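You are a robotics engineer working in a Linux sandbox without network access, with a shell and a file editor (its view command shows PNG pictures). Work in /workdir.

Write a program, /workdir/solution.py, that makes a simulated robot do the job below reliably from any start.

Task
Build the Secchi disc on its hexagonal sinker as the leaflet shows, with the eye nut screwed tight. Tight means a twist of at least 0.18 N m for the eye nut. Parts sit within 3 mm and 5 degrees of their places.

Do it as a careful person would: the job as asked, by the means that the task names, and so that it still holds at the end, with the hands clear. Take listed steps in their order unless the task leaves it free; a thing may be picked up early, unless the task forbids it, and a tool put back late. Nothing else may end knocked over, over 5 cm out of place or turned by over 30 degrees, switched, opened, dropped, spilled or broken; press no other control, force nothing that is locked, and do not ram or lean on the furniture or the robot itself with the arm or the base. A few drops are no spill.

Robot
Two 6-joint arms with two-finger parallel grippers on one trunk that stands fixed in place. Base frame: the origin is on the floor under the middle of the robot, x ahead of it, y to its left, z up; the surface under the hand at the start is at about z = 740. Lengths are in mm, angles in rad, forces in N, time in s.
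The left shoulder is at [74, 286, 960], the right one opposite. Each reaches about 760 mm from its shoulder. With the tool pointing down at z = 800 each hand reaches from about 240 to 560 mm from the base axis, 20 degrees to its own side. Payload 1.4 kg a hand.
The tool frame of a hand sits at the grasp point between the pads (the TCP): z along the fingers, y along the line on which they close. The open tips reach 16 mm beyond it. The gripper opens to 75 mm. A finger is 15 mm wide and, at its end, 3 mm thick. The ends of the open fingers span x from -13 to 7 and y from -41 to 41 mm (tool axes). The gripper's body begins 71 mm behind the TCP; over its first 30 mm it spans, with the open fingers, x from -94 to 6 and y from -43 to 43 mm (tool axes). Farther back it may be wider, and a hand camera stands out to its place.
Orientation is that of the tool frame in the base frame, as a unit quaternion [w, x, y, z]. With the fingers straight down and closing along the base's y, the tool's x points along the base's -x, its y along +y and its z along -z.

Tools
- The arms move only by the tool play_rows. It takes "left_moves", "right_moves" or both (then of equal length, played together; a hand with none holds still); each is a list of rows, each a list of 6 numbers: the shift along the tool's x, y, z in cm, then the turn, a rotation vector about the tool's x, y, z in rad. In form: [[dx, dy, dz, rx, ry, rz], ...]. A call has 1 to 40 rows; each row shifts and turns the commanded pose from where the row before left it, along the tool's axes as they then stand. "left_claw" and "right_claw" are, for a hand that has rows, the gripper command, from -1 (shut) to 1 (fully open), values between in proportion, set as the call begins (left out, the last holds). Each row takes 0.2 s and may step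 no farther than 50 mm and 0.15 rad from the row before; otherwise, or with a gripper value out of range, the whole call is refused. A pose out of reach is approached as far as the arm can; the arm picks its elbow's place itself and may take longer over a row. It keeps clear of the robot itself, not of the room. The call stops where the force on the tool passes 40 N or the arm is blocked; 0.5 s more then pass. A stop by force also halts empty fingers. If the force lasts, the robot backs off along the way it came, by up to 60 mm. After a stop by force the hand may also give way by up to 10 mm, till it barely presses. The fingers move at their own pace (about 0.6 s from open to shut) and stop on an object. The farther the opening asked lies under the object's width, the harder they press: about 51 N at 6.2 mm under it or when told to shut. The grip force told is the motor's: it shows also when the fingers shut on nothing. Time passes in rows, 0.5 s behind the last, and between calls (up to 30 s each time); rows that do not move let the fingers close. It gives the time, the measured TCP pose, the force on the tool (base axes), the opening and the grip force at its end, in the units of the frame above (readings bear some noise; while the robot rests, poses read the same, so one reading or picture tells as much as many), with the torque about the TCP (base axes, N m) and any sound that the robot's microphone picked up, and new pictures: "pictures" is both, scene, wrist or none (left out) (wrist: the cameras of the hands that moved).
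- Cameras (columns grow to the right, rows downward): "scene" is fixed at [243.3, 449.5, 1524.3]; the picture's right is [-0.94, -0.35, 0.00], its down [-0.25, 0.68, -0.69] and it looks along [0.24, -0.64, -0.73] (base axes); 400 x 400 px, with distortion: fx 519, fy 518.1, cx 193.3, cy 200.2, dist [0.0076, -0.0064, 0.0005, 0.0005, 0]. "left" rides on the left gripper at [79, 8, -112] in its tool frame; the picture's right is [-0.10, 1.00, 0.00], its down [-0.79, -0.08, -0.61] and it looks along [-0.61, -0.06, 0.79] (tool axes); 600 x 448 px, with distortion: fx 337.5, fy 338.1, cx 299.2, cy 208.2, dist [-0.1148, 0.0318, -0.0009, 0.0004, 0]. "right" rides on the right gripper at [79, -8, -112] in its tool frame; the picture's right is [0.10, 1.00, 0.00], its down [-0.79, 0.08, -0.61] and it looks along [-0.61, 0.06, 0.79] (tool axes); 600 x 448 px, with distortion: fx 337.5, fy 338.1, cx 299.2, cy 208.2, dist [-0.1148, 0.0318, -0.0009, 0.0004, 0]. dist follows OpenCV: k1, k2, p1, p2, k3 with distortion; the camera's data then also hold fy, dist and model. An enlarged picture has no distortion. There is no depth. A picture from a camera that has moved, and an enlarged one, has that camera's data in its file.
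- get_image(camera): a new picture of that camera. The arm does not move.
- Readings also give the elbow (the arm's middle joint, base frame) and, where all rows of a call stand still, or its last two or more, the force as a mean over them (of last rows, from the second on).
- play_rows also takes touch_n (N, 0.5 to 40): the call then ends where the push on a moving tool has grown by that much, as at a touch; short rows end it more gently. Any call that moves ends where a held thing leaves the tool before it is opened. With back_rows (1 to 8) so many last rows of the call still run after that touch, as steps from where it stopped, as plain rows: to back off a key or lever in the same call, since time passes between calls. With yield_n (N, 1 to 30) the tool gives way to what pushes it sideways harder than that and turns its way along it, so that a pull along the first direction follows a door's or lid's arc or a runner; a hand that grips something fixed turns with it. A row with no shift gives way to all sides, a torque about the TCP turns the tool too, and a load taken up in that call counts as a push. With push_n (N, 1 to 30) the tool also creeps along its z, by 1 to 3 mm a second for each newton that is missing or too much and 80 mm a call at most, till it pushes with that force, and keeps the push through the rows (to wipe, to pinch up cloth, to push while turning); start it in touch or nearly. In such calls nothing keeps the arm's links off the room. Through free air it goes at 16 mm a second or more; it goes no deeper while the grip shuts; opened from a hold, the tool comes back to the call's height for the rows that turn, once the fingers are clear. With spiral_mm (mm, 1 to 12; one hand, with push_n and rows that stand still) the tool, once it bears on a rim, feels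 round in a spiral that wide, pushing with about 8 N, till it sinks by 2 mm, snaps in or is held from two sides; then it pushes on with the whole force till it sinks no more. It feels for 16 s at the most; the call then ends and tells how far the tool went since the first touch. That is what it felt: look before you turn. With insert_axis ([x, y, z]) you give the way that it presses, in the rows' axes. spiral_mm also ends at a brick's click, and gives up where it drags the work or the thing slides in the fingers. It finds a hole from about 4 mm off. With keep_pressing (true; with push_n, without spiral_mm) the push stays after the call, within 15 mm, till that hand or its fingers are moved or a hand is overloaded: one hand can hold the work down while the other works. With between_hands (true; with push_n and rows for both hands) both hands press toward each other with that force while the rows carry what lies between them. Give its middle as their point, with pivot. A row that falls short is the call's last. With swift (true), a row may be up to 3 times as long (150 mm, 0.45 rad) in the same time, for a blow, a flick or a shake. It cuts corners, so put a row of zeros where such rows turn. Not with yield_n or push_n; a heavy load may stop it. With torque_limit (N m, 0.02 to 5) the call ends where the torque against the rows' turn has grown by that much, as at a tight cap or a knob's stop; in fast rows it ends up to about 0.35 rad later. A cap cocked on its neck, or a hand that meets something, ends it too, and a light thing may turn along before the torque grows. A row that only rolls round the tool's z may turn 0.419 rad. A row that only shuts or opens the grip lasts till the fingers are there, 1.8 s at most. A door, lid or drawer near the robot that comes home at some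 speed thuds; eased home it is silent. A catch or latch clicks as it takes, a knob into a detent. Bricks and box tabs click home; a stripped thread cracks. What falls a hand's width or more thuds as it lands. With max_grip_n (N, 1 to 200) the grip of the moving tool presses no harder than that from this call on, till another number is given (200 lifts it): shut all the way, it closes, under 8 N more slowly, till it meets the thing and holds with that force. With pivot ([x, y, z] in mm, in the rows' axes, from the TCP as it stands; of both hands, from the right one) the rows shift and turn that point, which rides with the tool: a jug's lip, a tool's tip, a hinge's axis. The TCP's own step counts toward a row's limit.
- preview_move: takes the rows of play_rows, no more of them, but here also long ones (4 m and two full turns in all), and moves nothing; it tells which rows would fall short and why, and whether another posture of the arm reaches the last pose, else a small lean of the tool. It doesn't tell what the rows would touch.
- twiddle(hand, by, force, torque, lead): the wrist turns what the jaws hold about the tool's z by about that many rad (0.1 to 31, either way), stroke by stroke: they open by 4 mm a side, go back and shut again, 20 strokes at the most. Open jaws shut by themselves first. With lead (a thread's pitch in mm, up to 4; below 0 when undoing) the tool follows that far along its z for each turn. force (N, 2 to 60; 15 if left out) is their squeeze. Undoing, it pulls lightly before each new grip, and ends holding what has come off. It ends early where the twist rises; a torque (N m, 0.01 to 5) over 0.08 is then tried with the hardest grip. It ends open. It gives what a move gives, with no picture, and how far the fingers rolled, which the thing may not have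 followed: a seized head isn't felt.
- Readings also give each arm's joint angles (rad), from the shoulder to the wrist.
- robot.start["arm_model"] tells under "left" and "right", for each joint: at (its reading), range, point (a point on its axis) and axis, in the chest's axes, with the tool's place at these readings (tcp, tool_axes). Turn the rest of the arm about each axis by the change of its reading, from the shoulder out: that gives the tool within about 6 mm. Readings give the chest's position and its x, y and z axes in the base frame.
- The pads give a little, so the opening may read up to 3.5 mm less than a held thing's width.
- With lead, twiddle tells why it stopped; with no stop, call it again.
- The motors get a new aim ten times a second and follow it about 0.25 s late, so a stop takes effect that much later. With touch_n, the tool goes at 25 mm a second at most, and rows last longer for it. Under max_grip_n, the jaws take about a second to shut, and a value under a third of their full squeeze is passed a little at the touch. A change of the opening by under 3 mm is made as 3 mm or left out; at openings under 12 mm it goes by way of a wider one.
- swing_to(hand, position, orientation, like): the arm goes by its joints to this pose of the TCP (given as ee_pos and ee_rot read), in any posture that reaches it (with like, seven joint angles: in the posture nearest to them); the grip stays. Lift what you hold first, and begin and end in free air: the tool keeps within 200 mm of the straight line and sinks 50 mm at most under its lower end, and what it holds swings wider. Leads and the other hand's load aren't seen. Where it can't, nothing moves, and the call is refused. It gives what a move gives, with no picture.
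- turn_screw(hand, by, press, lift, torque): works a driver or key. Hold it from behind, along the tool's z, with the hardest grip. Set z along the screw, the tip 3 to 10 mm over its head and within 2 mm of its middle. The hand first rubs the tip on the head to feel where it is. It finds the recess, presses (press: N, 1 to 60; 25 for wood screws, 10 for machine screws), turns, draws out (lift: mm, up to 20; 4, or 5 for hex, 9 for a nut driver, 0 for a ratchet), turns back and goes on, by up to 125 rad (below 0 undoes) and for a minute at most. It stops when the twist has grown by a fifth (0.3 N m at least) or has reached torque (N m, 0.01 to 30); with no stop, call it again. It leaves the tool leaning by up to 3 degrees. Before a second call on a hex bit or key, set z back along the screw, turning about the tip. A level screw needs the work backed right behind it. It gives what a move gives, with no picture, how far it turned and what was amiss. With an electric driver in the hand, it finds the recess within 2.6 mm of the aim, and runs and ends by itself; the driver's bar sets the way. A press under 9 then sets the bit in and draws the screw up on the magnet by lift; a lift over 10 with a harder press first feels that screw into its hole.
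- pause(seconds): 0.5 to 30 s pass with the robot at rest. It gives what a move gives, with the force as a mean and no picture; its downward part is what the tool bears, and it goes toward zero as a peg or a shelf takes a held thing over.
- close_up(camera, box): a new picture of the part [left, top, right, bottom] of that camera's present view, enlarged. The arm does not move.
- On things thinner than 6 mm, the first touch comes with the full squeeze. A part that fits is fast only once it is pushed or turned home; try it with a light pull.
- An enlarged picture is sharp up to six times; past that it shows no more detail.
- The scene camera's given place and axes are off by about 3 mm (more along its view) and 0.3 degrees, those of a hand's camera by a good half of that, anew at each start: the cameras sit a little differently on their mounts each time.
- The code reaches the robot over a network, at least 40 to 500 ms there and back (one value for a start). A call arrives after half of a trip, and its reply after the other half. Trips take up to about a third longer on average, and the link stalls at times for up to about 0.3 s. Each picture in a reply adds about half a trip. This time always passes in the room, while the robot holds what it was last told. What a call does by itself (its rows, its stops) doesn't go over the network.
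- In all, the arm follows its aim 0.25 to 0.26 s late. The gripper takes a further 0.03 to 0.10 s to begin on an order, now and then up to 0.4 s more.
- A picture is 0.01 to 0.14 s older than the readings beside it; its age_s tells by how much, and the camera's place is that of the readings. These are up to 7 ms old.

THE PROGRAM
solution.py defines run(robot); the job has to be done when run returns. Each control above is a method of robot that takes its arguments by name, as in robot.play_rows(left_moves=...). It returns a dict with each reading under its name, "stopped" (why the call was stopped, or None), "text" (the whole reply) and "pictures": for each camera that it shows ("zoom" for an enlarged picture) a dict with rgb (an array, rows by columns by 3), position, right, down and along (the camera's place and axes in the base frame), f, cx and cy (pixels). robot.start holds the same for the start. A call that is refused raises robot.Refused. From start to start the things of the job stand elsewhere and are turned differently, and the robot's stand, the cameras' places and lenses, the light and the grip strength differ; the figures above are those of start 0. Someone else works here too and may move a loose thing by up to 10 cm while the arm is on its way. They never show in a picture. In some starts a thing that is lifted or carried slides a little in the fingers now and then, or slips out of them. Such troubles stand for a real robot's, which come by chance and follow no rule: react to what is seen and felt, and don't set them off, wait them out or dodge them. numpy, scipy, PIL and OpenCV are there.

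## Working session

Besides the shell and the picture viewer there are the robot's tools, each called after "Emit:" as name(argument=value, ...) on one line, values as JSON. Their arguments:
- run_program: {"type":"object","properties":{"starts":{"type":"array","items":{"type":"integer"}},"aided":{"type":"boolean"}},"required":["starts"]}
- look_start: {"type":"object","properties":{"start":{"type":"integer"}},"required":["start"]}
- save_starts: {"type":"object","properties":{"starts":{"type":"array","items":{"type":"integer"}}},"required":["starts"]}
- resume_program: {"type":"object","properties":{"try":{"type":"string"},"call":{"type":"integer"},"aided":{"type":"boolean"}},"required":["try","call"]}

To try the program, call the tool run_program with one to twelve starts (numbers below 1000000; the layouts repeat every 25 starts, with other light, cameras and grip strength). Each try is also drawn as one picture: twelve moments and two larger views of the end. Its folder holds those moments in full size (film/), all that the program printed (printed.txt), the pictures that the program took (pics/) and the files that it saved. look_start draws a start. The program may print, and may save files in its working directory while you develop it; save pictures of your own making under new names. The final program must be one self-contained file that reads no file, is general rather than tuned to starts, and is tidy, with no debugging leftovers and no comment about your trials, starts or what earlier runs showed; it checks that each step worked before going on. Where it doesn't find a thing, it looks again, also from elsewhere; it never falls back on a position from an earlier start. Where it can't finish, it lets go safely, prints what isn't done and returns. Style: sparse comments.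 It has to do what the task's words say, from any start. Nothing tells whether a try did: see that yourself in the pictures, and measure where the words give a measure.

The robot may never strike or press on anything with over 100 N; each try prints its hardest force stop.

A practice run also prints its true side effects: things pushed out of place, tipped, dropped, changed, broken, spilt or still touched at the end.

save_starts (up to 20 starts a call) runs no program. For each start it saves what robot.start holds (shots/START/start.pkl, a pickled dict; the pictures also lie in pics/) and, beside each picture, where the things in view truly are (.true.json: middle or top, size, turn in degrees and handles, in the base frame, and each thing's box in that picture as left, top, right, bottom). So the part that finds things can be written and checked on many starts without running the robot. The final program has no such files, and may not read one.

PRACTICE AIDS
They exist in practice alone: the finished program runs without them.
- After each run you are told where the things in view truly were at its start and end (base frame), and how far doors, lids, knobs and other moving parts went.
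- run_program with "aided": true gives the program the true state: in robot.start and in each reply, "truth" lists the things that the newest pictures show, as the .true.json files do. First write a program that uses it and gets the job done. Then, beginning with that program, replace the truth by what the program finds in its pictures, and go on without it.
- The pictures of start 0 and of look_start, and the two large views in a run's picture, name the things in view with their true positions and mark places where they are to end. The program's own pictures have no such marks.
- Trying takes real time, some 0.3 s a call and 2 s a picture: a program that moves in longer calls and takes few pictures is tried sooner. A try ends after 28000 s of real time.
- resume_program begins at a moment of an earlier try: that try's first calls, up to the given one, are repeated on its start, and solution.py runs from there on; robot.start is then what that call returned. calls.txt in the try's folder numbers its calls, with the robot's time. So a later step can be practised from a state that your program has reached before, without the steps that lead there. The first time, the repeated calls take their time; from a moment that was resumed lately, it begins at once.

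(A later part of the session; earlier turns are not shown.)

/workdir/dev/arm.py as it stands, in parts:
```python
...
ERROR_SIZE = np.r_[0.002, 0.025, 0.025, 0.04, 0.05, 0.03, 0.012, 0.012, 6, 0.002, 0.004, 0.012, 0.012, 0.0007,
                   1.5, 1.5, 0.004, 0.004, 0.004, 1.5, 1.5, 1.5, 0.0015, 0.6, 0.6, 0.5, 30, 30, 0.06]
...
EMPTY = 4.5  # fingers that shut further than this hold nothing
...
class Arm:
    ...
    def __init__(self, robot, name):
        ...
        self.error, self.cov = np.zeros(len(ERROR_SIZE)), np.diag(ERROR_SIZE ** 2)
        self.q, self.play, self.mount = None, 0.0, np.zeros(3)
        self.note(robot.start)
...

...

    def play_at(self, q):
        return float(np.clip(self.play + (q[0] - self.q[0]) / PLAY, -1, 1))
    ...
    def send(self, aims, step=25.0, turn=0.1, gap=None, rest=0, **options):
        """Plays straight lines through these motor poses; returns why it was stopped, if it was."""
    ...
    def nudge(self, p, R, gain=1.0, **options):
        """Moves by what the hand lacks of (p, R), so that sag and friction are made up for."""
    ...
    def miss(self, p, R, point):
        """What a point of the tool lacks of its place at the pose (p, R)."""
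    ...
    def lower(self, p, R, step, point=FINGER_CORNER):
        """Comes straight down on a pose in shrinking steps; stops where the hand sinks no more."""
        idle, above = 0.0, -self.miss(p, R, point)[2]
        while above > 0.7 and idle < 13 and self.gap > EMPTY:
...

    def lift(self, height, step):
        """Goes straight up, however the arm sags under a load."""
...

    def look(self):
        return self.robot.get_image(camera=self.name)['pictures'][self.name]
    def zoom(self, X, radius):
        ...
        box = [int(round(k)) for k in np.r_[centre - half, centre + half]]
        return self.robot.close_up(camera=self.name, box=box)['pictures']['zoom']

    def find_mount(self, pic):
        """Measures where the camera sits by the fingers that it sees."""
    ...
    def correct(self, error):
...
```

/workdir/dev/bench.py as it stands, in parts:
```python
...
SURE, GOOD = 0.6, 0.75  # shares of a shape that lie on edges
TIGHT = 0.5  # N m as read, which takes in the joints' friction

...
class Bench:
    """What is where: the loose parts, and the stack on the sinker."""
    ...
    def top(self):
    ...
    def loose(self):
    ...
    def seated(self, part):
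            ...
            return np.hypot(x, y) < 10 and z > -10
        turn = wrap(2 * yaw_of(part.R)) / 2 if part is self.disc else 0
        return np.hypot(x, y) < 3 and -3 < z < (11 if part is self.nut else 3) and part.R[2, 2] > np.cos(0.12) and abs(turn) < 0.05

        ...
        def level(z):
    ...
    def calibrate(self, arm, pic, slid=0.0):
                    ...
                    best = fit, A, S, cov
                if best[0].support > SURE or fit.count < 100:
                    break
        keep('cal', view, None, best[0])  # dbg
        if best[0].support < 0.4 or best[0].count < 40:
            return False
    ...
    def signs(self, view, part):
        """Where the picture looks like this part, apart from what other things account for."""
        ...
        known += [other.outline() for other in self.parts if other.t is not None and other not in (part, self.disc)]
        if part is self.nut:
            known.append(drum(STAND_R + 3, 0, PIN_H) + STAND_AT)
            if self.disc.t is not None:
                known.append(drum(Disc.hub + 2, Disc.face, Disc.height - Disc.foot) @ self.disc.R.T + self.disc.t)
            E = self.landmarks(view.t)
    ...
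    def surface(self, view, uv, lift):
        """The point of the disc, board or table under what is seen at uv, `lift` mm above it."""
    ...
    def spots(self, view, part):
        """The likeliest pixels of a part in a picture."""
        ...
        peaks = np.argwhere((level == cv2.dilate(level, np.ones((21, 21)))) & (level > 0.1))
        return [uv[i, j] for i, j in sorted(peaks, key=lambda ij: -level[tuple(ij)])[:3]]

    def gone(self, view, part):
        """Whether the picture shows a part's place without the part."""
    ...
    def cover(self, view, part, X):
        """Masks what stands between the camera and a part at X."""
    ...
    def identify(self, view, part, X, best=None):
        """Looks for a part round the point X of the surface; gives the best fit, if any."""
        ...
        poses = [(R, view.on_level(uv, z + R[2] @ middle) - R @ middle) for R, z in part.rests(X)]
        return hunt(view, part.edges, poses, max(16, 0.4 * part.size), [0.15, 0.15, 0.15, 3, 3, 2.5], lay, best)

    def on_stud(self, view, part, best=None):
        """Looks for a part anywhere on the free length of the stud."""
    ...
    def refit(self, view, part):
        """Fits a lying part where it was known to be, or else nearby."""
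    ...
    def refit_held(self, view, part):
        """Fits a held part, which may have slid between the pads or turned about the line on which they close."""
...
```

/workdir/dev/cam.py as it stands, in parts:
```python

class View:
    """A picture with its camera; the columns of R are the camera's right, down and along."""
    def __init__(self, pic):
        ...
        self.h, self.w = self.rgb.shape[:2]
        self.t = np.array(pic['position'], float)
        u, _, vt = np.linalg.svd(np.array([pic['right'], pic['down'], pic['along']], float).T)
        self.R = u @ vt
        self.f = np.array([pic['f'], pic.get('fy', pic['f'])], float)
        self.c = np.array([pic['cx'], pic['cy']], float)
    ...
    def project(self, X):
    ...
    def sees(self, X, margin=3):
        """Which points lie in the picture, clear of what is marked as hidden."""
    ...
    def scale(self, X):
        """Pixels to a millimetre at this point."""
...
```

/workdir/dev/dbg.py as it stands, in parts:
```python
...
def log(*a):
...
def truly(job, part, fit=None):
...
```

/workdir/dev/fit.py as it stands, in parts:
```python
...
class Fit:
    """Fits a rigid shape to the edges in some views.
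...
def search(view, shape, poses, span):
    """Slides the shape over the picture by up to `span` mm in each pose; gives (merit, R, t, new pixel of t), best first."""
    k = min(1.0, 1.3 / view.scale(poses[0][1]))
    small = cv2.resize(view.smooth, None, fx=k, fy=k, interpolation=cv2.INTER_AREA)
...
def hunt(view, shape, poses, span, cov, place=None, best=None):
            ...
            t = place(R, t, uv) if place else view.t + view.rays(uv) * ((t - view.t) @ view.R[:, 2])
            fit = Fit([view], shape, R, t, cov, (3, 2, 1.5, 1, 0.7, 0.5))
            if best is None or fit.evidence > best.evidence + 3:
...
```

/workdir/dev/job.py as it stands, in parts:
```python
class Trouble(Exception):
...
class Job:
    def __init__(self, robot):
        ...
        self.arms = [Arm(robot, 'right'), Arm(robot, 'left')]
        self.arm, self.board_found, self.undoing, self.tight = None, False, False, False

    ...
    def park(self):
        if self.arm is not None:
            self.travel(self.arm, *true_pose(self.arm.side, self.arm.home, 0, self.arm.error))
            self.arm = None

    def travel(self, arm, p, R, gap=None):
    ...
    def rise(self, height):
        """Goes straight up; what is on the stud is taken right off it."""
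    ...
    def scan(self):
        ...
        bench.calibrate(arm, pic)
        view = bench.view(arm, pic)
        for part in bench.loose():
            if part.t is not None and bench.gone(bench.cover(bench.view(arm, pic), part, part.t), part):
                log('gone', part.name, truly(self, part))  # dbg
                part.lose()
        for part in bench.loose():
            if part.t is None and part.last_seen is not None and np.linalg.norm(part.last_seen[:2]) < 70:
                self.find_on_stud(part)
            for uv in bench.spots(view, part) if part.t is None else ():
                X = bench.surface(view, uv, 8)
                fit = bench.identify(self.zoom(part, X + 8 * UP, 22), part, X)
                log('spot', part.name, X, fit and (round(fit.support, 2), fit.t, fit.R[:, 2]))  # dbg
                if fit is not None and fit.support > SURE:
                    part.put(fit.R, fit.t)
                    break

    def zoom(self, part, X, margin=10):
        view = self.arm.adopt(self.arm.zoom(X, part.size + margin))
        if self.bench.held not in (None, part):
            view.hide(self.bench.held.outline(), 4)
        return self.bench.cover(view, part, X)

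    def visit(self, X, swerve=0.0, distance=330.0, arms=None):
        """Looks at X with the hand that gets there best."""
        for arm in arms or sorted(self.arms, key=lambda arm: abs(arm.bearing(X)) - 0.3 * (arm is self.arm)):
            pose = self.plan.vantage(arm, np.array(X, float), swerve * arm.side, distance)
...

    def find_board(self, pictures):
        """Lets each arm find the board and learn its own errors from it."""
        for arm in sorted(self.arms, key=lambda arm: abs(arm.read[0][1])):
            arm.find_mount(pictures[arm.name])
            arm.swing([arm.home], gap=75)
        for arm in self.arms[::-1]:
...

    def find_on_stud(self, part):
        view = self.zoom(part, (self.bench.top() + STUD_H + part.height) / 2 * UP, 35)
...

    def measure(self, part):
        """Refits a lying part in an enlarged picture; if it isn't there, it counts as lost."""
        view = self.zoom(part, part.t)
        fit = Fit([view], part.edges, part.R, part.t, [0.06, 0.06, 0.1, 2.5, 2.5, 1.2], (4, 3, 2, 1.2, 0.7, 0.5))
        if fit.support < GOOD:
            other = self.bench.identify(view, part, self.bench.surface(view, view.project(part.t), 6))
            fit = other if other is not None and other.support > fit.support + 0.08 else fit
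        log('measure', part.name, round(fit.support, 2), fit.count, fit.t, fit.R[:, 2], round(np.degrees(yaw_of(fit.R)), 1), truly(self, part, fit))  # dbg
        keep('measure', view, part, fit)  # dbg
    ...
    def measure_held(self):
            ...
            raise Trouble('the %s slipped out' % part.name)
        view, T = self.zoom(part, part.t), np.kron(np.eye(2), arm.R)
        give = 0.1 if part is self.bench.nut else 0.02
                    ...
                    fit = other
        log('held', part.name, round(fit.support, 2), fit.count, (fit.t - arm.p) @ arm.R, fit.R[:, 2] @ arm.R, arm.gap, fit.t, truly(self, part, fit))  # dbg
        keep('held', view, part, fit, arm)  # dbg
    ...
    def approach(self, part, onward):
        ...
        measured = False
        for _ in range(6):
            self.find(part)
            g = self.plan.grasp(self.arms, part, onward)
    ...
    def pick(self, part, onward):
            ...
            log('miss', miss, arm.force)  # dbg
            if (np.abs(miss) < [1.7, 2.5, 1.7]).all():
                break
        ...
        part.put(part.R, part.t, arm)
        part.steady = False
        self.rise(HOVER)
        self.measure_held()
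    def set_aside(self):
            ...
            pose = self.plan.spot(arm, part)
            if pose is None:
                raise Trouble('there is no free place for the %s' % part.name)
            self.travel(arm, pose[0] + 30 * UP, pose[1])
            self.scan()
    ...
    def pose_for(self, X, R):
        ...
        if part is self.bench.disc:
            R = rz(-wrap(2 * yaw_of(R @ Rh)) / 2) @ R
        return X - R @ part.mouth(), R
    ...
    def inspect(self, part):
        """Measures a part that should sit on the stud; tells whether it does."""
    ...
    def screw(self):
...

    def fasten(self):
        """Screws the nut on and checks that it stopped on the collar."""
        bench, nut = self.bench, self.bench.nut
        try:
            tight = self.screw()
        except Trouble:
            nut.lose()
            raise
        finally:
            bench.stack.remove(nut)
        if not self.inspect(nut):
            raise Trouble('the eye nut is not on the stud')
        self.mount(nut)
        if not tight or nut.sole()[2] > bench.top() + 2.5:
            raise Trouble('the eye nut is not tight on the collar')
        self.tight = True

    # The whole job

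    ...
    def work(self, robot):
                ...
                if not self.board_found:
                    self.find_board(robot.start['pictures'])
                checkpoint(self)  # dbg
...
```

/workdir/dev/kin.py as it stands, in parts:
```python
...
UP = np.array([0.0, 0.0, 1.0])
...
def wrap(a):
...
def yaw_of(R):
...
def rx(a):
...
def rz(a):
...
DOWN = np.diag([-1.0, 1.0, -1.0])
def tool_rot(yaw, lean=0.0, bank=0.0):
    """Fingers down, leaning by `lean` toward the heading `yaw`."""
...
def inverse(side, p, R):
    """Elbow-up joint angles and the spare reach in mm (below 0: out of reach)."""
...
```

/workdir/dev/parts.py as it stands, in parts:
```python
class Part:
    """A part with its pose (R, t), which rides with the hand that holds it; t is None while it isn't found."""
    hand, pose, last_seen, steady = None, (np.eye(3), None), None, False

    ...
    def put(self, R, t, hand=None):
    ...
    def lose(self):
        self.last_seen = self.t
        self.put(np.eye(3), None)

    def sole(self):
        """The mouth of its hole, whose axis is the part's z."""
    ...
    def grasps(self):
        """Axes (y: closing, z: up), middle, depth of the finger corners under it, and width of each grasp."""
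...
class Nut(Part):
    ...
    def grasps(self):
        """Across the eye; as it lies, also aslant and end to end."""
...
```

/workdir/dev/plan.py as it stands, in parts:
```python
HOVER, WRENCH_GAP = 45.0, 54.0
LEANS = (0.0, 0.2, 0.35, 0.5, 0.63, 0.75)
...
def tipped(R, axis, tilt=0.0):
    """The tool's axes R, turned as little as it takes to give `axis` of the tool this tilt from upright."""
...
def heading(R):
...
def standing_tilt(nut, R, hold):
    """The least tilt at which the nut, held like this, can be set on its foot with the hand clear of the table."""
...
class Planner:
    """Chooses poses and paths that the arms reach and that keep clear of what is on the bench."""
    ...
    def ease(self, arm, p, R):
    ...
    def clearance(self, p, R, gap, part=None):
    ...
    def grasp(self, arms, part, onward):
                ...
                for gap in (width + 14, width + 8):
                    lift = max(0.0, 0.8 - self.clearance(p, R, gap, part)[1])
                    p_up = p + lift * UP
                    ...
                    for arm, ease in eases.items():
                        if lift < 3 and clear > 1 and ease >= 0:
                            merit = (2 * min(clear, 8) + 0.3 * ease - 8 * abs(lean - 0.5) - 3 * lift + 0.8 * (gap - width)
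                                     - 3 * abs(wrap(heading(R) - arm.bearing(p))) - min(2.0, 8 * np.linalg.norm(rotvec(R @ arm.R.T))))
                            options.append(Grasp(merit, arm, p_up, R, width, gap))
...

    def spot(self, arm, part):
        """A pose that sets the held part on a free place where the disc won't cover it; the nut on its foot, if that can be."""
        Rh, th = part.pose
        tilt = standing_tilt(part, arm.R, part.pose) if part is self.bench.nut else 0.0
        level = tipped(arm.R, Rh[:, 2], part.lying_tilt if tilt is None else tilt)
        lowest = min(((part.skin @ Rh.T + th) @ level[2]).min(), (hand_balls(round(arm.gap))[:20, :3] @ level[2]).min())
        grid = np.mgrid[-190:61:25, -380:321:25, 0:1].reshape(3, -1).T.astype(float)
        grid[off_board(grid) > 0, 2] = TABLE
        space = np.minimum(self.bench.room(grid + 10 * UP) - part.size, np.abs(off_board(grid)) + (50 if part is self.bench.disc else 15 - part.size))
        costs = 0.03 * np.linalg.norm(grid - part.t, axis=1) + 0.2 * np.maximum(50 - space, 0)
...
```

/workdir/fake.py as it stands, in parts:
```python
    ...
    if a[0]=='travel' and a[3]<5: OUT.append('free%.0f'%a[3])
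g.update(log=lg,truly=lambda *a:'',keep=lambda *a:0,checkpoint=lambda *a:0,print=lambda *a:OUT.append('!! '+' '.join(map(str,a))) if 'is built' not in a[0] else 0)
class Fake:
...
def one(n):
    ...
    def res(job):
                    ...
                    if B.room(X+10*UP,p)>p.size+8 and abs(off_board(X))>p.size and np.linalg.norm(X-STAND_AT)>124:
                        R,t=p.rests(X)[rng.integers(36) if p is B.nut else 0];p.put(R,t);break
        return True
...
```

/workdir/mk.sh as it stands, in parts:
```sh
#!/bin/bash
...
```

```bash
cd /workdir; python3 - <<'E'
def sub(f, *pairs):
    s=open('dev/%s.py'%f).read()
    for a,b in pairs:
        if isinstance(a,tuple):
            i=s.index(a[0]); j=s.index(a[1],i) if a[1] else len(s); s=s[:i]+b+s[j:]
        else:
            assert s.count(a)==1,(f,a,s.count(a)); s=s.replace(a,b)
    open('dev/%s.py'%f,'w').write(s)
open('ed.py','w').write('''def sub(f, *pairs):
    s=open('/workdir/dev/%s.py'%f).read()
    for a,b in pairs:
        if isinstance(a,tuple):
            i=s.index(a[0]); j=s.index(a[1],i) if a[1] else len(s); s=s[:i]+b+s[j:]
        else:
            assert s.count(a)==1,(f,a,s.count(a)); s=s.replace(a,b)
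    open('/workdir/dev/%s.py'%f,'w').write(s)
''')
sub('fit',
 ("    k = min(1.0, 1.3 / view.scale(poses[0][1]))","    k = min(1.0, min(1.3, 27 / span) / view.scale(poses[0][1]))"),
 ("fit = Fit([view], shape, R, t, cov, (3, 2, 1.5, 1, 0.7, 0.5))","fit = Fit([view], shape, R, t, cov, np.geomspace(max(3, span / 6), 0.5, 7))"))
sub('parts',
 ("    hand, pose, last_seen, steady = None, (np.eye(3), None), None, False","    hand, pose, last_seen, misses, steady = None, (np.eye(3), None), None, 0, False"),
 ("        self.last_seen = self.t\n","        self.last_seen, self.misses = self.last_seen if self.t is None else self.t, 0\n"))
sub('arm',
 (("        self.q, self.play, self.mount = None","    def play_at"),'''        self.q, self.play = None, 0.0
        self.note(robot.start)
        self.find_mount(robot.start['pictures'][name])
        self.aim, self.home = self.read, inverse(self.side, np.array([250, 430 * self.side, 980.0]), DOWN)[0]

    def note(self, reply):
        w, x, y, z = reply[self.name + '_ee_rot']
        read = np.array(reply[self.name + '_ee_pos'], float), Rot.from_quat([x, y, z, w]).as_matrix()
        q, joints = inverse(self.side, *read)[0], np.delete(reply[self.name + '_joint angles'], 2)
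        self.place(read, q if np.abs(q - joints).max() < 0.02 else joints)
        self.reply, self.gap = reply, float(reply[self.name + '_finger_gap'])
        self.twist = float(reply[self.name + '_ft_torque'][2])
        self.force = np.array(reply[self.name + '_force'], float)  # dbg

    def place(self, read, q):
        if self.q is not None:
            keep = np.ones(len(ERROR_SIZE))
            keep[22], keep[23:26] = np.exp(-abs(q[0] - self.q[0]) / 0.01), np.exp(-np.linalg.norm(q - self.q) / 0.8)
            self.error = self.error * keep
            self.cov = self.cov * np.outer(keep, keep) + np.diag((1 - keep ** 2) * ERROR_SIZE ** 2)
            self.play = self.play_at(q)
        self.read, self.q = read, q
        self.correct(self.error)

'''),
 (("        idle, above = 0.0, -self.miss","    def lift"),'''        idle, above, easy = 0.0, -self.miss(p, R, point)[2], self.aim
        while above > 0.7 and idle < 13 and self.gap > EMPTY:
            down, sideways = np.clip(0.7 * above, 1.3 + 0.15 * idle, step), 0.6 * (idle < 8)
            if self.nudge(p + (above - down) * UP, R, (sideways, sideways, 1), step=4):
                return
            expected, above = above - down, -self.miss(p, R, point)[2]
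            idle = max(0.0, idle + above - expected)
            easy = self.aim if idle < 4 else easy
            log('down', self.p + self.R @ point, self.aim[0] - self.read[0], self.force, round(idle, 1), self.gap)  # dbg
        if idle > 6:
            self.send([easy], step=4)

'''),
 ('"""Comes straight down on a pose in shrinking steps; stops where the hand sinks no more."""','"""Comes straight down on a pose in shrinking steps; where the hand sinks no more, it stops and eases off."""'),
 (("    def look(self):","    def zoom"),'''    def follow(self, pic):
        """Takes note of how far the arm has crept on, which only the camera's place in a picture tells."""
        R = camera_axes(pic) @ self.lens.R.T
        read = np.array(pic['position'], float) - R @ (self.lens.t - self.mount), R
        q = inverse(self.side, *read)[0]
        if np.abs(q - self.q).max() < 0.04:
            self.place(read, q)
        return pic

    def look(self):
        return self.follow(self.robot.get_image(camera=self.name)['pictures'][self.name])

'''),
 ("return self.robot.close_up(camera=self.name, box=box)['pictures']['zoom']","return self.follow(self.robot.close_up(camera=self.name, box=box)['pictures']['zoom'])"))
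sub('cam',
 ("class View:","def camera_axes(pic):\n    u, _, vt = np.linalg.svd(np.array([pic['right'], pic['down'], pic['along']], float).T)\n    return u @ vt\n\n\nclass View:"),
 (("        self.t = np.array(pic['position'], float)","        self.f = "),"        self.R, self.t = camera_axes(pic), np.array(pic['position'], float)\n"))
sub('bench',
 ("fit.count < 100","fit.count < 75"),("best[0].count < 40","best[0].count < 30"),
 ("TIGHT = 0.5","DISC_LEAD = 0.026  # tightening drags the disc round by about this much\nTIGHT = 0.5"),
 ("turn = wrap(2 * yaw_of(part.R)) / 2 if part is self.disc else 0","turn = wrap(2 * (yaw_of(part.R) - DISC_LEAD)) / 2 if part is self.disc else 0"),
 ("abs(turn) < 0.05","abs(turn) < 0.04"),
 ("        if part is self.nut:\n            known.append(drum(STAND_R","        if part is self.nut:\n            coloured = (self.collar.signs(view) | self.cushions[0].signs(view)).astype(np.uint8)\n            signs[cv2.dilate(cv2.erode(coloured, np.ones((3, 3))), np.ones((13, 13))) > 0] = 0\n            known.append(drum(STAND_R"),
 ("        return [uv[i, j] for i, j in sorted(peaks, key=lambda ij: -level[tuple(ij)])[:3]]",
  "        spots = [uv[i, j] for i, j in sorted(peaks, key=lambda ij: -level[tuple(ij)])[:3]]\n        if part is self.disc and view.sees(np.r_[part.last_seen[:2], 20]):\n            spots.insert(0, view.project(np.r_[part.last_seen[:2], 20]))\n        return spots"),
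 ("max(16, 0.4 * part.size)","max(16, 0.55 * part.size)"))
sub('plan',
 ("lift = max(0.0, 0.8 - self.clearance","lift = max(0.0, 1.4 - self.clearance"),
 ("if lift < 3 and clear > 1","if lift < 3.3 and clear > 1"),
 ("- 3 * lift + 0.8 * (gap - width)\n","- 3 * lift + 0.8 * (gap - width)\n                                     - 30 * abs(G[2, 1])"),
 ("- 30 * abs(G[2, 1])                                     - 3 * abs(wrap(heading(R)","- 30 * abs(G[2, 1]) - 3 * abs(wrap(heading(R)"),
 (("    def spot(self, arm, part):","        lowest = min("),'''    def spot(self, arm, part):
        """A pose that sets the held part on a free place where the disc won't cover it; the nut on its foot, if that can be."""
        tilts = (standing_tilt(part, arm.R, part.pose), part.lying_tilt) if part is self.bench.nut else (0.0,)
        poses = (self.spot_for(arm, part, tipped(arm.R, part.pose[0][:, 2], tilt)) for tilt in tilts if tilt is not None)
        return next((pose for pose in poses if pose is not None), None)

    def spot_for(self, arm, part, level):
        Rh, th = part.pose
'''))
sub('job',
 ("self.arm, self.board_found, self.undoing, self.tight = None, False, False, False","self.arm = None\n        self.board_found = self.undoing = self.wrenched = self.tight = False"),
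 (("        view = bench.view(arm, pic)\n        for part in bench.loose():\n            if part.t is not None and bench.gone","    def zoom"),'''        for part in bench.loose():
            if part.t is not None and bench.gone(bench.cover(bench.view(arm, pic), part, part.t), part):
                log('gone', part.name, truly(self, part))  # dbg
                self.measure(part)
        for part in bench.loose():
            if part.t is None:
                self.seek(part, bench.view(arm, pic))

    def seek(self, part, view):
        """Enlarges the places of a picture where a missing part may be; with each miss, a poorer fit will do."""
        def accept(fit):
            log('spot', part.name, fit and (round(fit.support, 2), round(fit.count), fit.t, fit.R[:, 2], truly(self, part, fit)))  # dbg
            if fit is not None and fit.count > 30 and fit.support > max(SURE, GOOD - 0.01 * part.misses):
                part.put(fit.R, fit.t)
            part.misses += 1
        bench = self.bench
        if part.last_seen is not None and np.linalg.norm(part.last_seen[:2]) < 70 and view.sees(STUD_H * UP):
            accept(bench.on_stud(self.zoom(part, (bench.top() + STUD_H + part.height) / 2 * UP, 35), part))
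        for uv in bench.spots(view, part):
            if part.t is None:
                X = bench.surface(view, uv, 8)
                accept(bench.identify(self.zoom(part, X + 8 * UP, 22), part, X))

'''),
 ("    def find_board(self, pictures):","    def find_board(self):"),
 ("            arm.find_mount(pictures[arm.name])\n",""),
 ("self.find_board(robot.start['pictures'])","self.find_board()"),
 (("    def find_on_stud(self, part):","        log('measure'"),'''    def measure(self, part):
        """Refits a lying part in an enlarged picture; if it isn't there, it counts as lost."""
        view = self.zoom(part, part.t)
        fit = self.bench.refit(view, part)
'''),
 ("round(fit.support, 2), fit.count, fit.t, fit.R[:, 2], round(np.deg","round(fit.support, 2), round(fit.count), fit.t, fit.R[:, 2], round(np.deg"),
 (("        view, T = self.zoom(part, part.t), np.kron","        log('held'"),"        view = self.zoom(part, part.t)\n        fit = self.bench.refit_held(view, part)\n"),
 ("round(fit.support, 2), fit.count, (fit.t - arm.p)","round(fit.support, 2), round(fit.count), (fit.t - arm.p)"),
 ("        for _ in range(6):\n            if not self.measure(part) or","        for attempt in range(6):\n            if not self.measure(part) or"),
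 ("if (np.abs(miss) < [1.7, 2.5, 1.7]).all():","if (np.abs(miss) < np.array([1.7, 2.5, 1.7]) + 0.15 * attempt).all():"),
 ("            if pose is None:\n                raise Trouble('there is no free place","            if pose is None:\n                self.measure_held()\n                raise Trouble('there is no free place"),
 ("R = rz(-wrap(2 * yaw_of(R @ Rh)) / 2) @ R","R = rz(DISC_LEAD - wrap(2 * yaw_of(R @ Rh)) / 2) @ R"),
 (("    def fasten(self):","    # The whole job"),'''    def fasten(self):
        """Screws the nut on; once it has been seen again, checks that it stopped on the collar."""
        bench, nut = self.bench, self.bench.nut
        if self.wrenched:
            self.wrenched, self.tight = False, nut.sole()[2] < bench.top() + 2.5
            return
        try:
            self.wrenched = self.screw()
        except Trouble:
            nut.lose()
            raise
        finally:
            bench.stack.remove(nut)
        if not self.inspect(nut):
            raise Trouble('the eye nut is not seen on the stud')

'''),
 ("        part.steady = False\n        self.rise(HOVER)","        part.steady = self.wrenched = False\n        self.rise(HOVER)"),
 ("        if self.arm is not None:\n            self.rise(30)\n","        if self.arm is not None:\n            if self.arm.p[2] < STUD_H + 70:\n                self.rise(30)\n"))
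E
grep -n "rests" fake.py; sed -i 's/R,t=p.rests(X)\[rng.integers(36) if p is B.nut else 0\];p.put(R,t);break/R,z=p.rests(np.r_[-50,0,X[2]])[rng.integers(36) if p is B.nut else 0];p.put(R,np.r_[X[:2],z]);break/; s/^g.update(log=lg/Arm.find_mount=lambda *a:0\ng.update(log=lg/; s/.pictures.:{}}/"pictures":{"left":0,"right":0}}/' fake.py; ./mk.sh; export OMP_NUM_THREADS=1; python3 fake.py $(seq 0 12) > f1.txt & python3 fake.py $(seq 13 24) > f2.txt; wait; cat f1.txt f2.txt | cut -c1-330
```

```text
67:                        R,t=p.rests(X)[rng.integers(36) if p is B.nut else 0];p.put(R,t);break
0 [ 492. -120.] True 9s cus:r m41 h-0.1 l0.50 | cus:r m42 h-0.0 l0.50 | >-165,-80 t0 | dis:r m40 h-0.0 l0.75 | cus:r m40 h0.0 l0.50 | col:r m40 h-0.0 l0.50 | eye:r m29 h-0.8 l0.63 | >-190,-155 t18 | eye:r m38 h1.4 l0.50 | sweep r l0.45 138
1 [492. -20.] True 9s cus:r m41 h-0.1 l0.50 | eye:r m2 h0.4 l0.50 | >-190,-55 t104 | dis:l m41 h0.1 l0.63 | cus:r m41 h-0.1 l0.50 | col:r m40 h0.1 l0.50 | eye:l m31 h0.2 l0.75 | >-190,-54 t11 | eye:l m33 h-1.7 l0.50 | sweep l l0.65 138
2 [492. -70.] True 8s cus:r m42 h-0.0 l0.50 | cus:r m41 h-0.1 l0.50 | >-40,-155 t0 | dis:l m40 h0.0 l0.75 | cus:r m40 h-0.0 l0.50 | col:r m40 h0.1 l0.50 | eye:r m18 h-0.8 l0.75 | >-65,-304 t16 | eye:r m38 h1.6 l0.50 | sweep r l0.45 138
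3 [492.  30.] True 9s cus:l m42 h0.0 l0.50 | eye:r m1 h0.8 l0.50 | >-190,-30 t104 | dis:l m42 h-0.0 l0.50 | cus:l m42 h-0.0 l0.50 | col:r m39 h0.0 l0.63 | eye:r m28 h1.2 l0.75 | >-190,-30 t11 | eye:r m30 h1.7 l0.50 | sweep r l0.65 133
4 [492. -20.] True 8s cus:r m41 h-0.1 l0.50 | dis:l m41 h0.1 l0.63 | cus:r m42 h-0.0 l0.50 | col:r m37 h-1.7 l0.13 | eye:r m-0 h-0.9 l0.50 | >-90,-305 t104 | eye:r m28 h1.5 l0.75 | >-90,-304 t11 | eye:r m38 h-1.4 l0.50 | sweep r l0.45 138
5 [542.  30.] True 10s cus:l m35 h-0.9 l0.63 | cus:l m41 h0.2 l0.50 | >-165,-79 t0 | dis:l m41 h-0.1 l0.63 | cus:l m40 h-0.0 l0.63 | col:r m33 h-1.6 l0.39 | eye:r m9 h-0.4 l0.75 | >-15,-304 t104 | eye:r m28 h-1.5 l0.75 | >-40,-304 t11 | eye:r m36 h1.5 l0.75 | sweep l l0.85 138
6 [ 542. -120.] True 8s cus:r m42 h-0.0 l0.50 | col:r m39 h-0.3 l0.71 | >-165,-55 t0 | eye:l m12 h-0.5 l0.63 | >-190,70 t18 | dis:r m36 h0.0 l0.75 | cus:r m42 h-0.0 l0.50 | col:r m40 h0.0 l0.50 | eye:r m42 h-0.1 l0.50 | sweep r l0.45 138
7 [492. -20.] True 9s cus:r m42 h0.0 l0.50 | col:r m37 h0.5 l0.63 | >-165,94 t0 | dis:l m41 h0.1 l0.63 | cus:r m34 h-0.4 l0.84 | col:r m40 h0.0 l0.50 | eye:r m26 h1.1 l0.75 | >-90,-304 t21 | eye:r m38 h-1.4 l0.50 | sweep r l0.45 138
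8 [ 492. -120.] True 7s cus:r m39 h0.9 l0.50 | dis:r m40 h-0.0 l0.75 | cus:r m37 h-0.9 l0.50 | col:r m40 h0.1 l0.50 | eye:r m29 h-0.6 l0.75 | >-190,-205 t0 | eye:r m39 h1.0 l0.50 | sweep r l0.45 138
9 [542.  30.] True 9s cus:r m40 h-0.0 l0.75 | col:l m36 h-1.0 l0.50 | >-165,95 t0 | dis:l m41 h-0.1 l0.63 | cus:r m30 h-1.1 l0.48 | col:l m40 h-0.0 l0.63 | eye:r m31 h1.1 l0.75 | >-190,-130 t11 | eye:l m40 h-0.2 l0.63 | sweep l l0.85 138
10 [492. -70.] True 9s cus:r m42 h0.0 l0.50 | col:r m40 h0.0 l0.50 | >-165,69 t0 | dis:l m40 h0.0 l0.75 | cus:r m41 h-0.1 l0.50 | col:r m40 h0.0 l0.50 | eye:r m33 h0.5 l0.75 | >-90,-304 t11 | eye:r m38 h-1.4 l0.50 | sweep r l0.45 138
11 [492.  30.] False 45s cus:l m41 h-0.1 l0.50 | cus:r m41 h0.1 l0.50 | >-40,-155 t0 | dis:l m42 h-0.0 l0.50 | cus:r m40 h-0.0 l0.63 | col:r m36 h1.4 l0.81 | !! Trying again: there is no way to take the eye nut | col:l m29 h-0.0 l0.50 | >-165,-4 t0 | cus:l m32 h-0.2 l0.50 | >-165,95 t0 | dis:l m42 h0.1 l0.50 | >-115,-179 t0 | di
12 [492.  80.] True 9s cus:r m29 h-1.4 l0.44 | eye:l m11 h0.4 l0.50 | >-190,-54 t104 | dis:l m42 h0.0 l0.50 | cus:l m40 h0.0 l0.75 | col:l m40 h-0.0 l0.50 | eye:l m18 h-1.2 l0.75 | >-190,-54 t16 | eye:l m38 h-1.5 l0.50 | sweep l l0.45 138
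13 [ 492. -120.] True 9s cus:r m42 h0.1 l0.50 | col:l m40 h-0.2 l0.50 | >-165,70 t0 | dis:r m40 h-0.0 l0.75 | cus:r m42 h-0.0 l0.50 | col:r m40 h0.1 l0.50 | eye:r m33 h-0.5 l0.75 | >-15,-304 t11 | eye:r m38 h1.5 l0.50 | sweep r l0.45 138
14 [492. -20.] True 8s cus:r m41 h0.1 l0.50 | dis:l m41 h0.1 l0.63 | cus:r m42 h0.0 l0.50 | col:r m40 h-0.1 l0.50 | eye:r m34 h0.0 l0.75 | >9,-304 t11 | eye:r m38 h1.5 l0.50 | sweep r l0.45 138
15 [492. -70.] True 10s cus:r m42 h0.0 l0.50 | cus:l m42 h0.0 l0.50 | >-165,-54 t0 | dis:l m40 h0.0 l0.75 | cus:r m40 h-0.0 l0.50 | col:r m40 h0.1 l0.50 | eye:r m8 h1.3 l0.50 | >-65,-304 t104 | eye:r m25 h1.6 l0.63 | >-90,-304 t18 | eye:r m38 h-1.4 l0.50 | sweep r l0.45 138
16 [492. -20.] True 10s cus:r m42 h-0.0 l0.50 | cus:r m41 h-0.1 l0.50 | >-165,94 t0 | eye:r m29 h1.6 l0.75 | >-190,-130 t11 | dis:l m41 h0.1 l0.63 | cus:r m40 h0.0 l0.50 | col:r m42 h-0.1 l0.50 | eye:l m41 h-0.1 l0.63 | sweep l l0.65 138
17 [492. -70.] True 9s cus:r m40 h0.6 l0.50 | dis:l m40 h0.0 l0.75 | cus:r m38 h-0.8 l0.80 | col:r m38 h-0.7 l0.50 | eye:r m10 h0.6 l0.50 | >-90,-304 t104 | eye:r m28 h-1.5 l0.75 | >-90,-304 t11 | eye:r m38 h-1.4 l0.50 | sweep r l0.45 138
18 [542. -70.] True 10s cus:r m41 h-0.1 l0.50 | cus:r m40 h-0.4 l0.77 | >-165,-55 t0 | col:r m40 h0.2 l0.50 | >-40,-155 t0 | dis:l m36 h-0.2 l0.75 | cus:r m40 h-0.0 l0.50 | col:r m40 h0.2 l0.50 | eye:r m17 h0.8 l0.75 | >-190,-205 t18 | eye:r m38 h1.2 l0.63 | sweep r l0.55 133
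19 [492.  30.] True 8s cus:r m40 h0.0 l0.63 | dis:l m42 h-0.0 l0.50 | cus:r m40 h0.0 l0.63 | col:r m34 h-1.6 l0.29 | eye:r m8 h1.3 l0.50 | >-90,-305 t104 | eye:r m26 h1.6 l0.63 | >-90,-304 t18 | eye:r m37 h-1.4 l0.63 | sweep r l0.65 133
20 [542.  30.] True 8s cus:r m39 h-0.1 l0.75 | dis:l m41 h-0.1 l0.63 | cus:r m38 h0.5 l0.75 | col:l m30 h0.4 l0.84 | eye:r m11 h-0.3 l0.50 | >-40,-304 t104 | eye:r m28 h-1.5 l0.75 | >-40,-304 t11 | eye:r m36 h1.5 l0.75 | sweep l l0.85 138
21 [492. -70.] True 10s cus:r m41 h-0.1 l0.50 | col:l m40 h-0.0 l0.50 | >-165,45 t0 | eye:l m34 h-0.2 l0.75 | >-190,195 t11 | dis:l m40 h0.0 l0.75 | cus:r m38 h-0.8 l0.79 | col:r m40 h0.1 l0.50 | eye:r m42 h0.1 l0.50 | sweep r l0.45 138
22 [492.  80.] True 9s cus:l m40 h-0.5 l0.50 | cus:l m42 h-0.0 l0.50 | >-165,-29 t0 | dis:l m42 h0.0 l0.50 | cus:l m40 h-0.0 l0.50 | col:r m38 h-0.0 l0.75 | eye:r m20 h1.5 l0.75 | >-190,-130 t11 | eye:l m42 h-0.2 l0.50 | sweep l l0.45 138
23 [592. -20.] True 7s cus:r m39 h-0.0 l0.75 | eye:r m11 h0.5 l0.50 | >-190,-55 t104 | dis:l m33 h-0.3 l0.75 | cus:r m39 h-0.1 l0.75 | col:r m38 h0.0 l0.75 | eye:l m32 h-0.0 l0.75 | >-190,-54 t11 | eye:r m38 h-0.2 l0.75 | sweep r l1.15 124
24 [492. -20.] True 8s cus:r m42 h0.0 l0.50 | eye:r m11 h0.5 l0.50 | >-90,-305 t104 | dis:l m41 h0.1 l0.63 | cus:r m39 h1.0 l0.50 | col:r m40 h-0.0 l0.50 | eye:r m28 h1.5 l0.75 | >-90,-304 t11 | eye:r m38 h-1.4 l0.50 | sweep r l0.45 138
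```

```bash
cd /workdir; cat > t.py <<'E'
from lay import *
g=load_mods('kin','cam','fit','shapes','parts','arm','bench','plan','job');globals().update(g)
n=int(sys.argv[1]);T,S=truths(n);B=Bench();P=Planner(B)
class A(Arm):
    def __init__(s,side):
        s.side=side;s.error=np.r_[np.zeros(26),S[0],S[1],0];s.q=np.zeros(6);s.play=0
t=[t for t in T if 'nut' in t['name']][0];print(t['yaw'],t['tilt'],t['centre']-S)
R=rz(np.radians(t['yaw']))@rx(np.radians(t['tilt']));B.nut.put(R,t['centre']-S+6.5*R[:,2]);part=B.nut;print(part.t,R[:,2])
for G,middle,bite,width in part.grasps():
    for lean in LEANS:
        R=G@tool_rot(0,lean);p=middle+G@[-6*(1-lean/.785),0,-bite]-R@FINGER_CORNER
        e=[min(P.ease(A(s),p+h*UP,R) for h in(0,HOVER)) for s in(1,-1)]
        if max(e)<-20: continue
        for gap in (width+14,width+8):
            lift=max(0,1.4-P.clearance(p,R,gap,part)[1])
            print('hd %.0f bank %.2f lean %.2f gap %.0f'%(np.degrees(heading(R)),G[2,1],lean,gap),np.round(e),'lift %.1f'%lift,'clear %.1f'%min(P.clearance(p+(h+lift)*UP,R,k,part)[0] for h,k in((0,gap),(0,width),(10,gap),(25,gap))))
E
python3 t.py 11; python3 t.py 5 | head -30
```

```text
107.0 104 [  89. -236.    1.]
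[  95.03 -234.16   -0.57] [ 0.93  0.28 -0.24]
hd 17 bank 0.00 lean 0.20 gap 50 [-25. -11.] lift 7.8 clear -3.1
hd 17 bank 0.00 lean 0.20 gap 44 [-25. -11.] lift 6.6 clear -3.1
hd 17 bank 0.00 lean 0.35 gap 50 [-25.  27.] lift 8.0 clear 9.4
hd 17 bank 0.00 lean 0.35 gap 44 [-25.  27.] lift 6.1 clear 8.6
hd 17 bank 0.00 lean 0.50 gap 50 [-25.  50.] lift 8.0 clear 14.5
hd 17 bank 0.00 lean 0.50 gap 44 [-25.  50.] lift 6.3 clear 14.6
hd 17 bank 0.00 lean 0.63 gap 50 [-25.  50.] lift 8.0 clear 15.0
hd 17 bank 0.00 lean 0.63 gap 44 [-25.  50.] lift 6.2 clear 15.0
hd 17 bank 0.00 lean 0.75 gap 50 [-25.  50.] lift 8.0 clear 15.4
hd 17 bank 0.00 lean 0.75 gap 44 [-25.  50.] lift 6.2 clear 15.4
hd 0 bank -0.07 lean 0.20 gap 50 [-25. -14.] lift 9.8 clear 2.9
hd 0 bank -0.07 lean 0.20 gap 44 [-25. -14.] lift 6.9 clear 1.6
hd 0 bank -0.07 lean 0.35 gap 50 [-25.  23.] lift 9.8 clear 20.7
hd 0 bank -0.07 lean 0.35 gap 44 [-25.  23.] lift 7.0 clear 19.4
hd 0 bank -0.07 lean 0.50 gap 50 [-25.  50.] lift 9.8 clear 21.7
hd 0 bank -0.07 lean 0.50 gap 44 [-25.  50.] lift 6.9 clear 20.5
hd 0 bank -0.07 lean 0.63 gap 50 [-25.  50.] lift 9.8 clear 22.1
hd 0 bank -0.07 lean 0.63 gap 44 [-25.  50.] lift 7.0 clear 20.9
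hd 0 bank -0.07 lean 0.75 gap 50 [-25.  50.] lift 9.8 clear 22.1
hd 0 bank -0.07 lean 0.75 gap 44 [-25.  50.] lift 7.0 clear 19.4
hd 34 bank 0.07 lean 0.20 gap 50 [-25. -18.] lift 5.0 clear -19.7
hd 34 bank 0.07 lean 0.20 gap 44 [-25. -18.] lift 4.4 clear -19.8
hd 34 bank 0.07 lean 0.35 gap 50 [-25.  16.] lift 4.9 clear -4.6
hd 34 bank 0.07 lean 0.35 gap 44 [-25.  16.] lift 4.1 clear -5.0
hd 34 bank 0.07 lean 0.50 gap 50 [-25.  50.] lift 4.7 clear 6.6
hd 34 bank 0.07 lean 0.50 gap 44 [-25.  50.] lift 3.6 clear 7.7
hd 34 bank 0.07 lean 0.63 gap 50 [-25.  50.] lift 5.3 clear 7.2
hd 34 bank 0.07 lean 0.63 gap 44 [-25.  50.] lift 4.0 clear 8.3
hd 34 bank 0.07 lean 0.75 gap 50 [-25.  50.] lift 5.8 clear 7.9
hd 34 bank 0.07 lean 0.75 gap 44 [-25.  50.] lift 4.1 clear 8.8
hd -17 bank -0.14 lean 0.35 gap 50 [-25.   6.] lift 7.9 clear 2.4
hd -17 bank -0.14 lean 0.35 gap 44 [-25.   6.] lift 7.4 clear 2.2
hd -17 bank -0.14 lean 0.50 gap 50 [-25.  39.] lift 7.4 clear 12.9
hd -17 bank -0.14 lean 0.50 gap 44 [-25.  39.] lift 7.2 clear 13.7
hd -17 bank -0.14 lean 0.63 gap 50 [-25.  50.] lift 6.8 clear 13.0
hd -17 bank -0.14 lean 0.63 gap 44 [-25.  50.] lift 7.0 clear 14.0
hd -17 bank -0.14 lean 0.75 gap 50 [-25.  50.] lift 6.4 clear 13.3
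hd -17 bank -0.14 lean 0.75 gap 44 [-25.  50.] lift 6.8 clear 14.4
hd 51 bank 0.14 lean 0.35 gap 50 [-25.  -7.] lift 3.8 clear -15.2
hd 51 bank 0.14 lean 0.35 gap 44 [-25.  -7.] lift 3.3 clear -15.4
hd 51 bank 0.14 lean 0.50 gap 50 [-25.  21.] lift 3.8 clear -3.6
hd 51 bank 0.14 lean 0.50 gap 44 [-25.  21.] lift 3.3 clear -3.8
hd 51 bank 0.14 lean 0.63 gap 50 [-25.  46.] lift 3.8 clear 1.9
hd 51 bank 0.14 lean 0.63 gap 44 [-25.  46.] lift 3.3 clear 4.0
hd 51 bank 0.14 lean 0.75 gap 50 [-25.  50.] lift 3.8 clear 2.2
hd 51 bank 0.14 lean 0.75 gap 44 [-25.  50.] lift 3.3 clear 4.3
hd 107 bank 0.00 lean 0.00 gap 64 [-25.  -5.] lift 0.0 clear -2.0
hd 107 bank 0.00 lean 0.00 gap 58 [-25.  -5.] lift 0.0 clear 0.6
hd 107 bank 0.00 lean 0.20 gap 64 [-25. -12.] lift 0.0 clear -1.6
hd 107 bank 0.00 lean 0.20 gap 58 [-25. -12.] lift 0.0 clear 1.0
hd -73 bank -0.00 lean 0.00 gap 64 [-25. -15.] lift 0.0 clear -1.9
hd -73 bank -0.00 lean 0.00 gap 58 [-25. -15.] lift 0.0 clear 0.7
hd -73 bank -0.00 lean 0.20 gap 64 [-25.  -9.] lift 0.0 clear -1.2
hd -73 bank -0.00 lean 0.20 gap 58 [-25.  -9.] lift 0.0 clear 1.4
hd -73 bank -0.00 lean 0.35 gap 64 [-25.  -5.] lift 0.0 clear -0.7
hd -73 bank -0.00 lean 0.35 gap 58 [-25.  -5.] lift 0.0 clear 1.9
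hd -73 bank -0.00 lean 0.50 gap 64 [-25.  -4.] lift 0.0 clear -0.1
hd -73 bank -0.00 lean 0.50 gap 58 [-25.  -4.] lift 0.0 clear 2.5
hd -73 bank -0.00 lean 0.63 gap 64 [-25.  -5.] lift 0.0 clear -0.1
hd -73 bank -0.00 lean 0.63 gap 58 [-25.  -5.] lift 0.0 clear 2.5
hd -73 bank -0.00 lean 0.75 gap 64 [-25.  -6.] lift 0.0 clear -0.4
hd -73 bank -0.00 lean 0.75 gap 58 [-25.  -6.] lift 0.0 clear 2.2
73.0 104 [  86. -253.    1.]
[  92.03 -254.84   -0.57] [ 0.93 -0.28 -0.24]
hd -17 bank 0.00 lean 0.35 gap 50 [-25. -19.] lift 0.0 clear 8.7
hd -17 bank 0.00 lean 0.35 gap 44 [-25. -19.] lift 0.0 clear 8.7
hd -17 bank 0.00 lean 0.50 gap 50 [-25.  15.] lift 0.0 clear 13.8
hd -17 bank 0.00 lean 0.50 gap 44 [-25.  15.] lift 0.0 clear 14.6
hd -17 bank 0.00 lean 0.63 gap 50 [-25.  44.] lift 0.0 clear 14.2
hd -17 bank 0.00 lean 0.63 gap 44 [-25.  44.] lift 0.0 clear 15.0
hd -17 bank 0.00 lean 0.75 gap 50 [-25.  50.] lift 0.0 clear 9.3
hd -17 bank 0.00 lean 0.75 gap 44 [-25.  50.] lift 0.0 clear 9.3
hd -34 bank -0.07 lean 0.50 gap 50 [-25. -11.] lift 2.0 clear 8.1
hd -34 bank -0.07 lean 0.50 gap 44 [-25. -11.] lift 1.8 clear 9.6
hd -34 bank -0.07 lean 0.63 gap 50 [-25.  13.] lift 2.0 clear 8.5
hd -34 bank -0.07 lean 0.63 gap 44 [-25.  13.] lift 1.8 clear 10.0
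hd -34 bank -0.07 lean 0.75 gap 50 [-25.  35.] lift 2.0 clear 8.9
hd -34 bank -0.07 lean 0.75 gap 44 [-25.  35.] lift 1.8 clear 10.4
hd -0 bank 0.07 lean 0.35 gap 50 [-25. -13.] lift 2.0 clear 20.7
hd -0 bank 0.07 lean 0.35 gap 44 [-25. -13.] lift 1.8 clear 20.6
hd -0 bank 0.07 lean 0.50 gap 50 [-25.  24.] lift 2.0 clear 21.1
hd -0 bank 0.07 lean 0.50 gap 44 [-25.  24.] lift 1.8 clear 21.1
hd -0 bank 0.07 lean 0.63 gap 50 [-25.  50.] lift 2.0 clear 21.6
hd -0 bank 0.07 lean 0.63 gap 44 [-25.  50.] lift 1.8 clear 21.5
hd -0 bank 0.07 lean 0.75 gap 50 [-25.  50.] lift 2.0 clear 19.2
hd -0 bank 0.07 lean 0.75 gap 44 [-25.  50.] lift 1.8 clear 19.0
hd -51 bank -0.14 lean 0.75 gap 50 [-25. -18.] lift 3.8 clear 5.0
hd -51 bank -0.14 lean 0.75 gap 44 [-25. -18.] lift 3.3 clear 7.0
hd 17 bank 0.14 lean 0.50 gap 50 [-25.  16.] lift 3.8 clear 17.1
hd 17 bank 0.14 lean 0.50 gap 44 [-25.  16.] lift 3.3 clear 17.0
hd 17 bank 0.14 lean 0.63 gap 50 [-25.  47.] lift 3.8 clear 17.5
hd 17 bank 0.14 lean 0.63 gap 44 [-25.  47.] lift 3.3 clear 17.3
```

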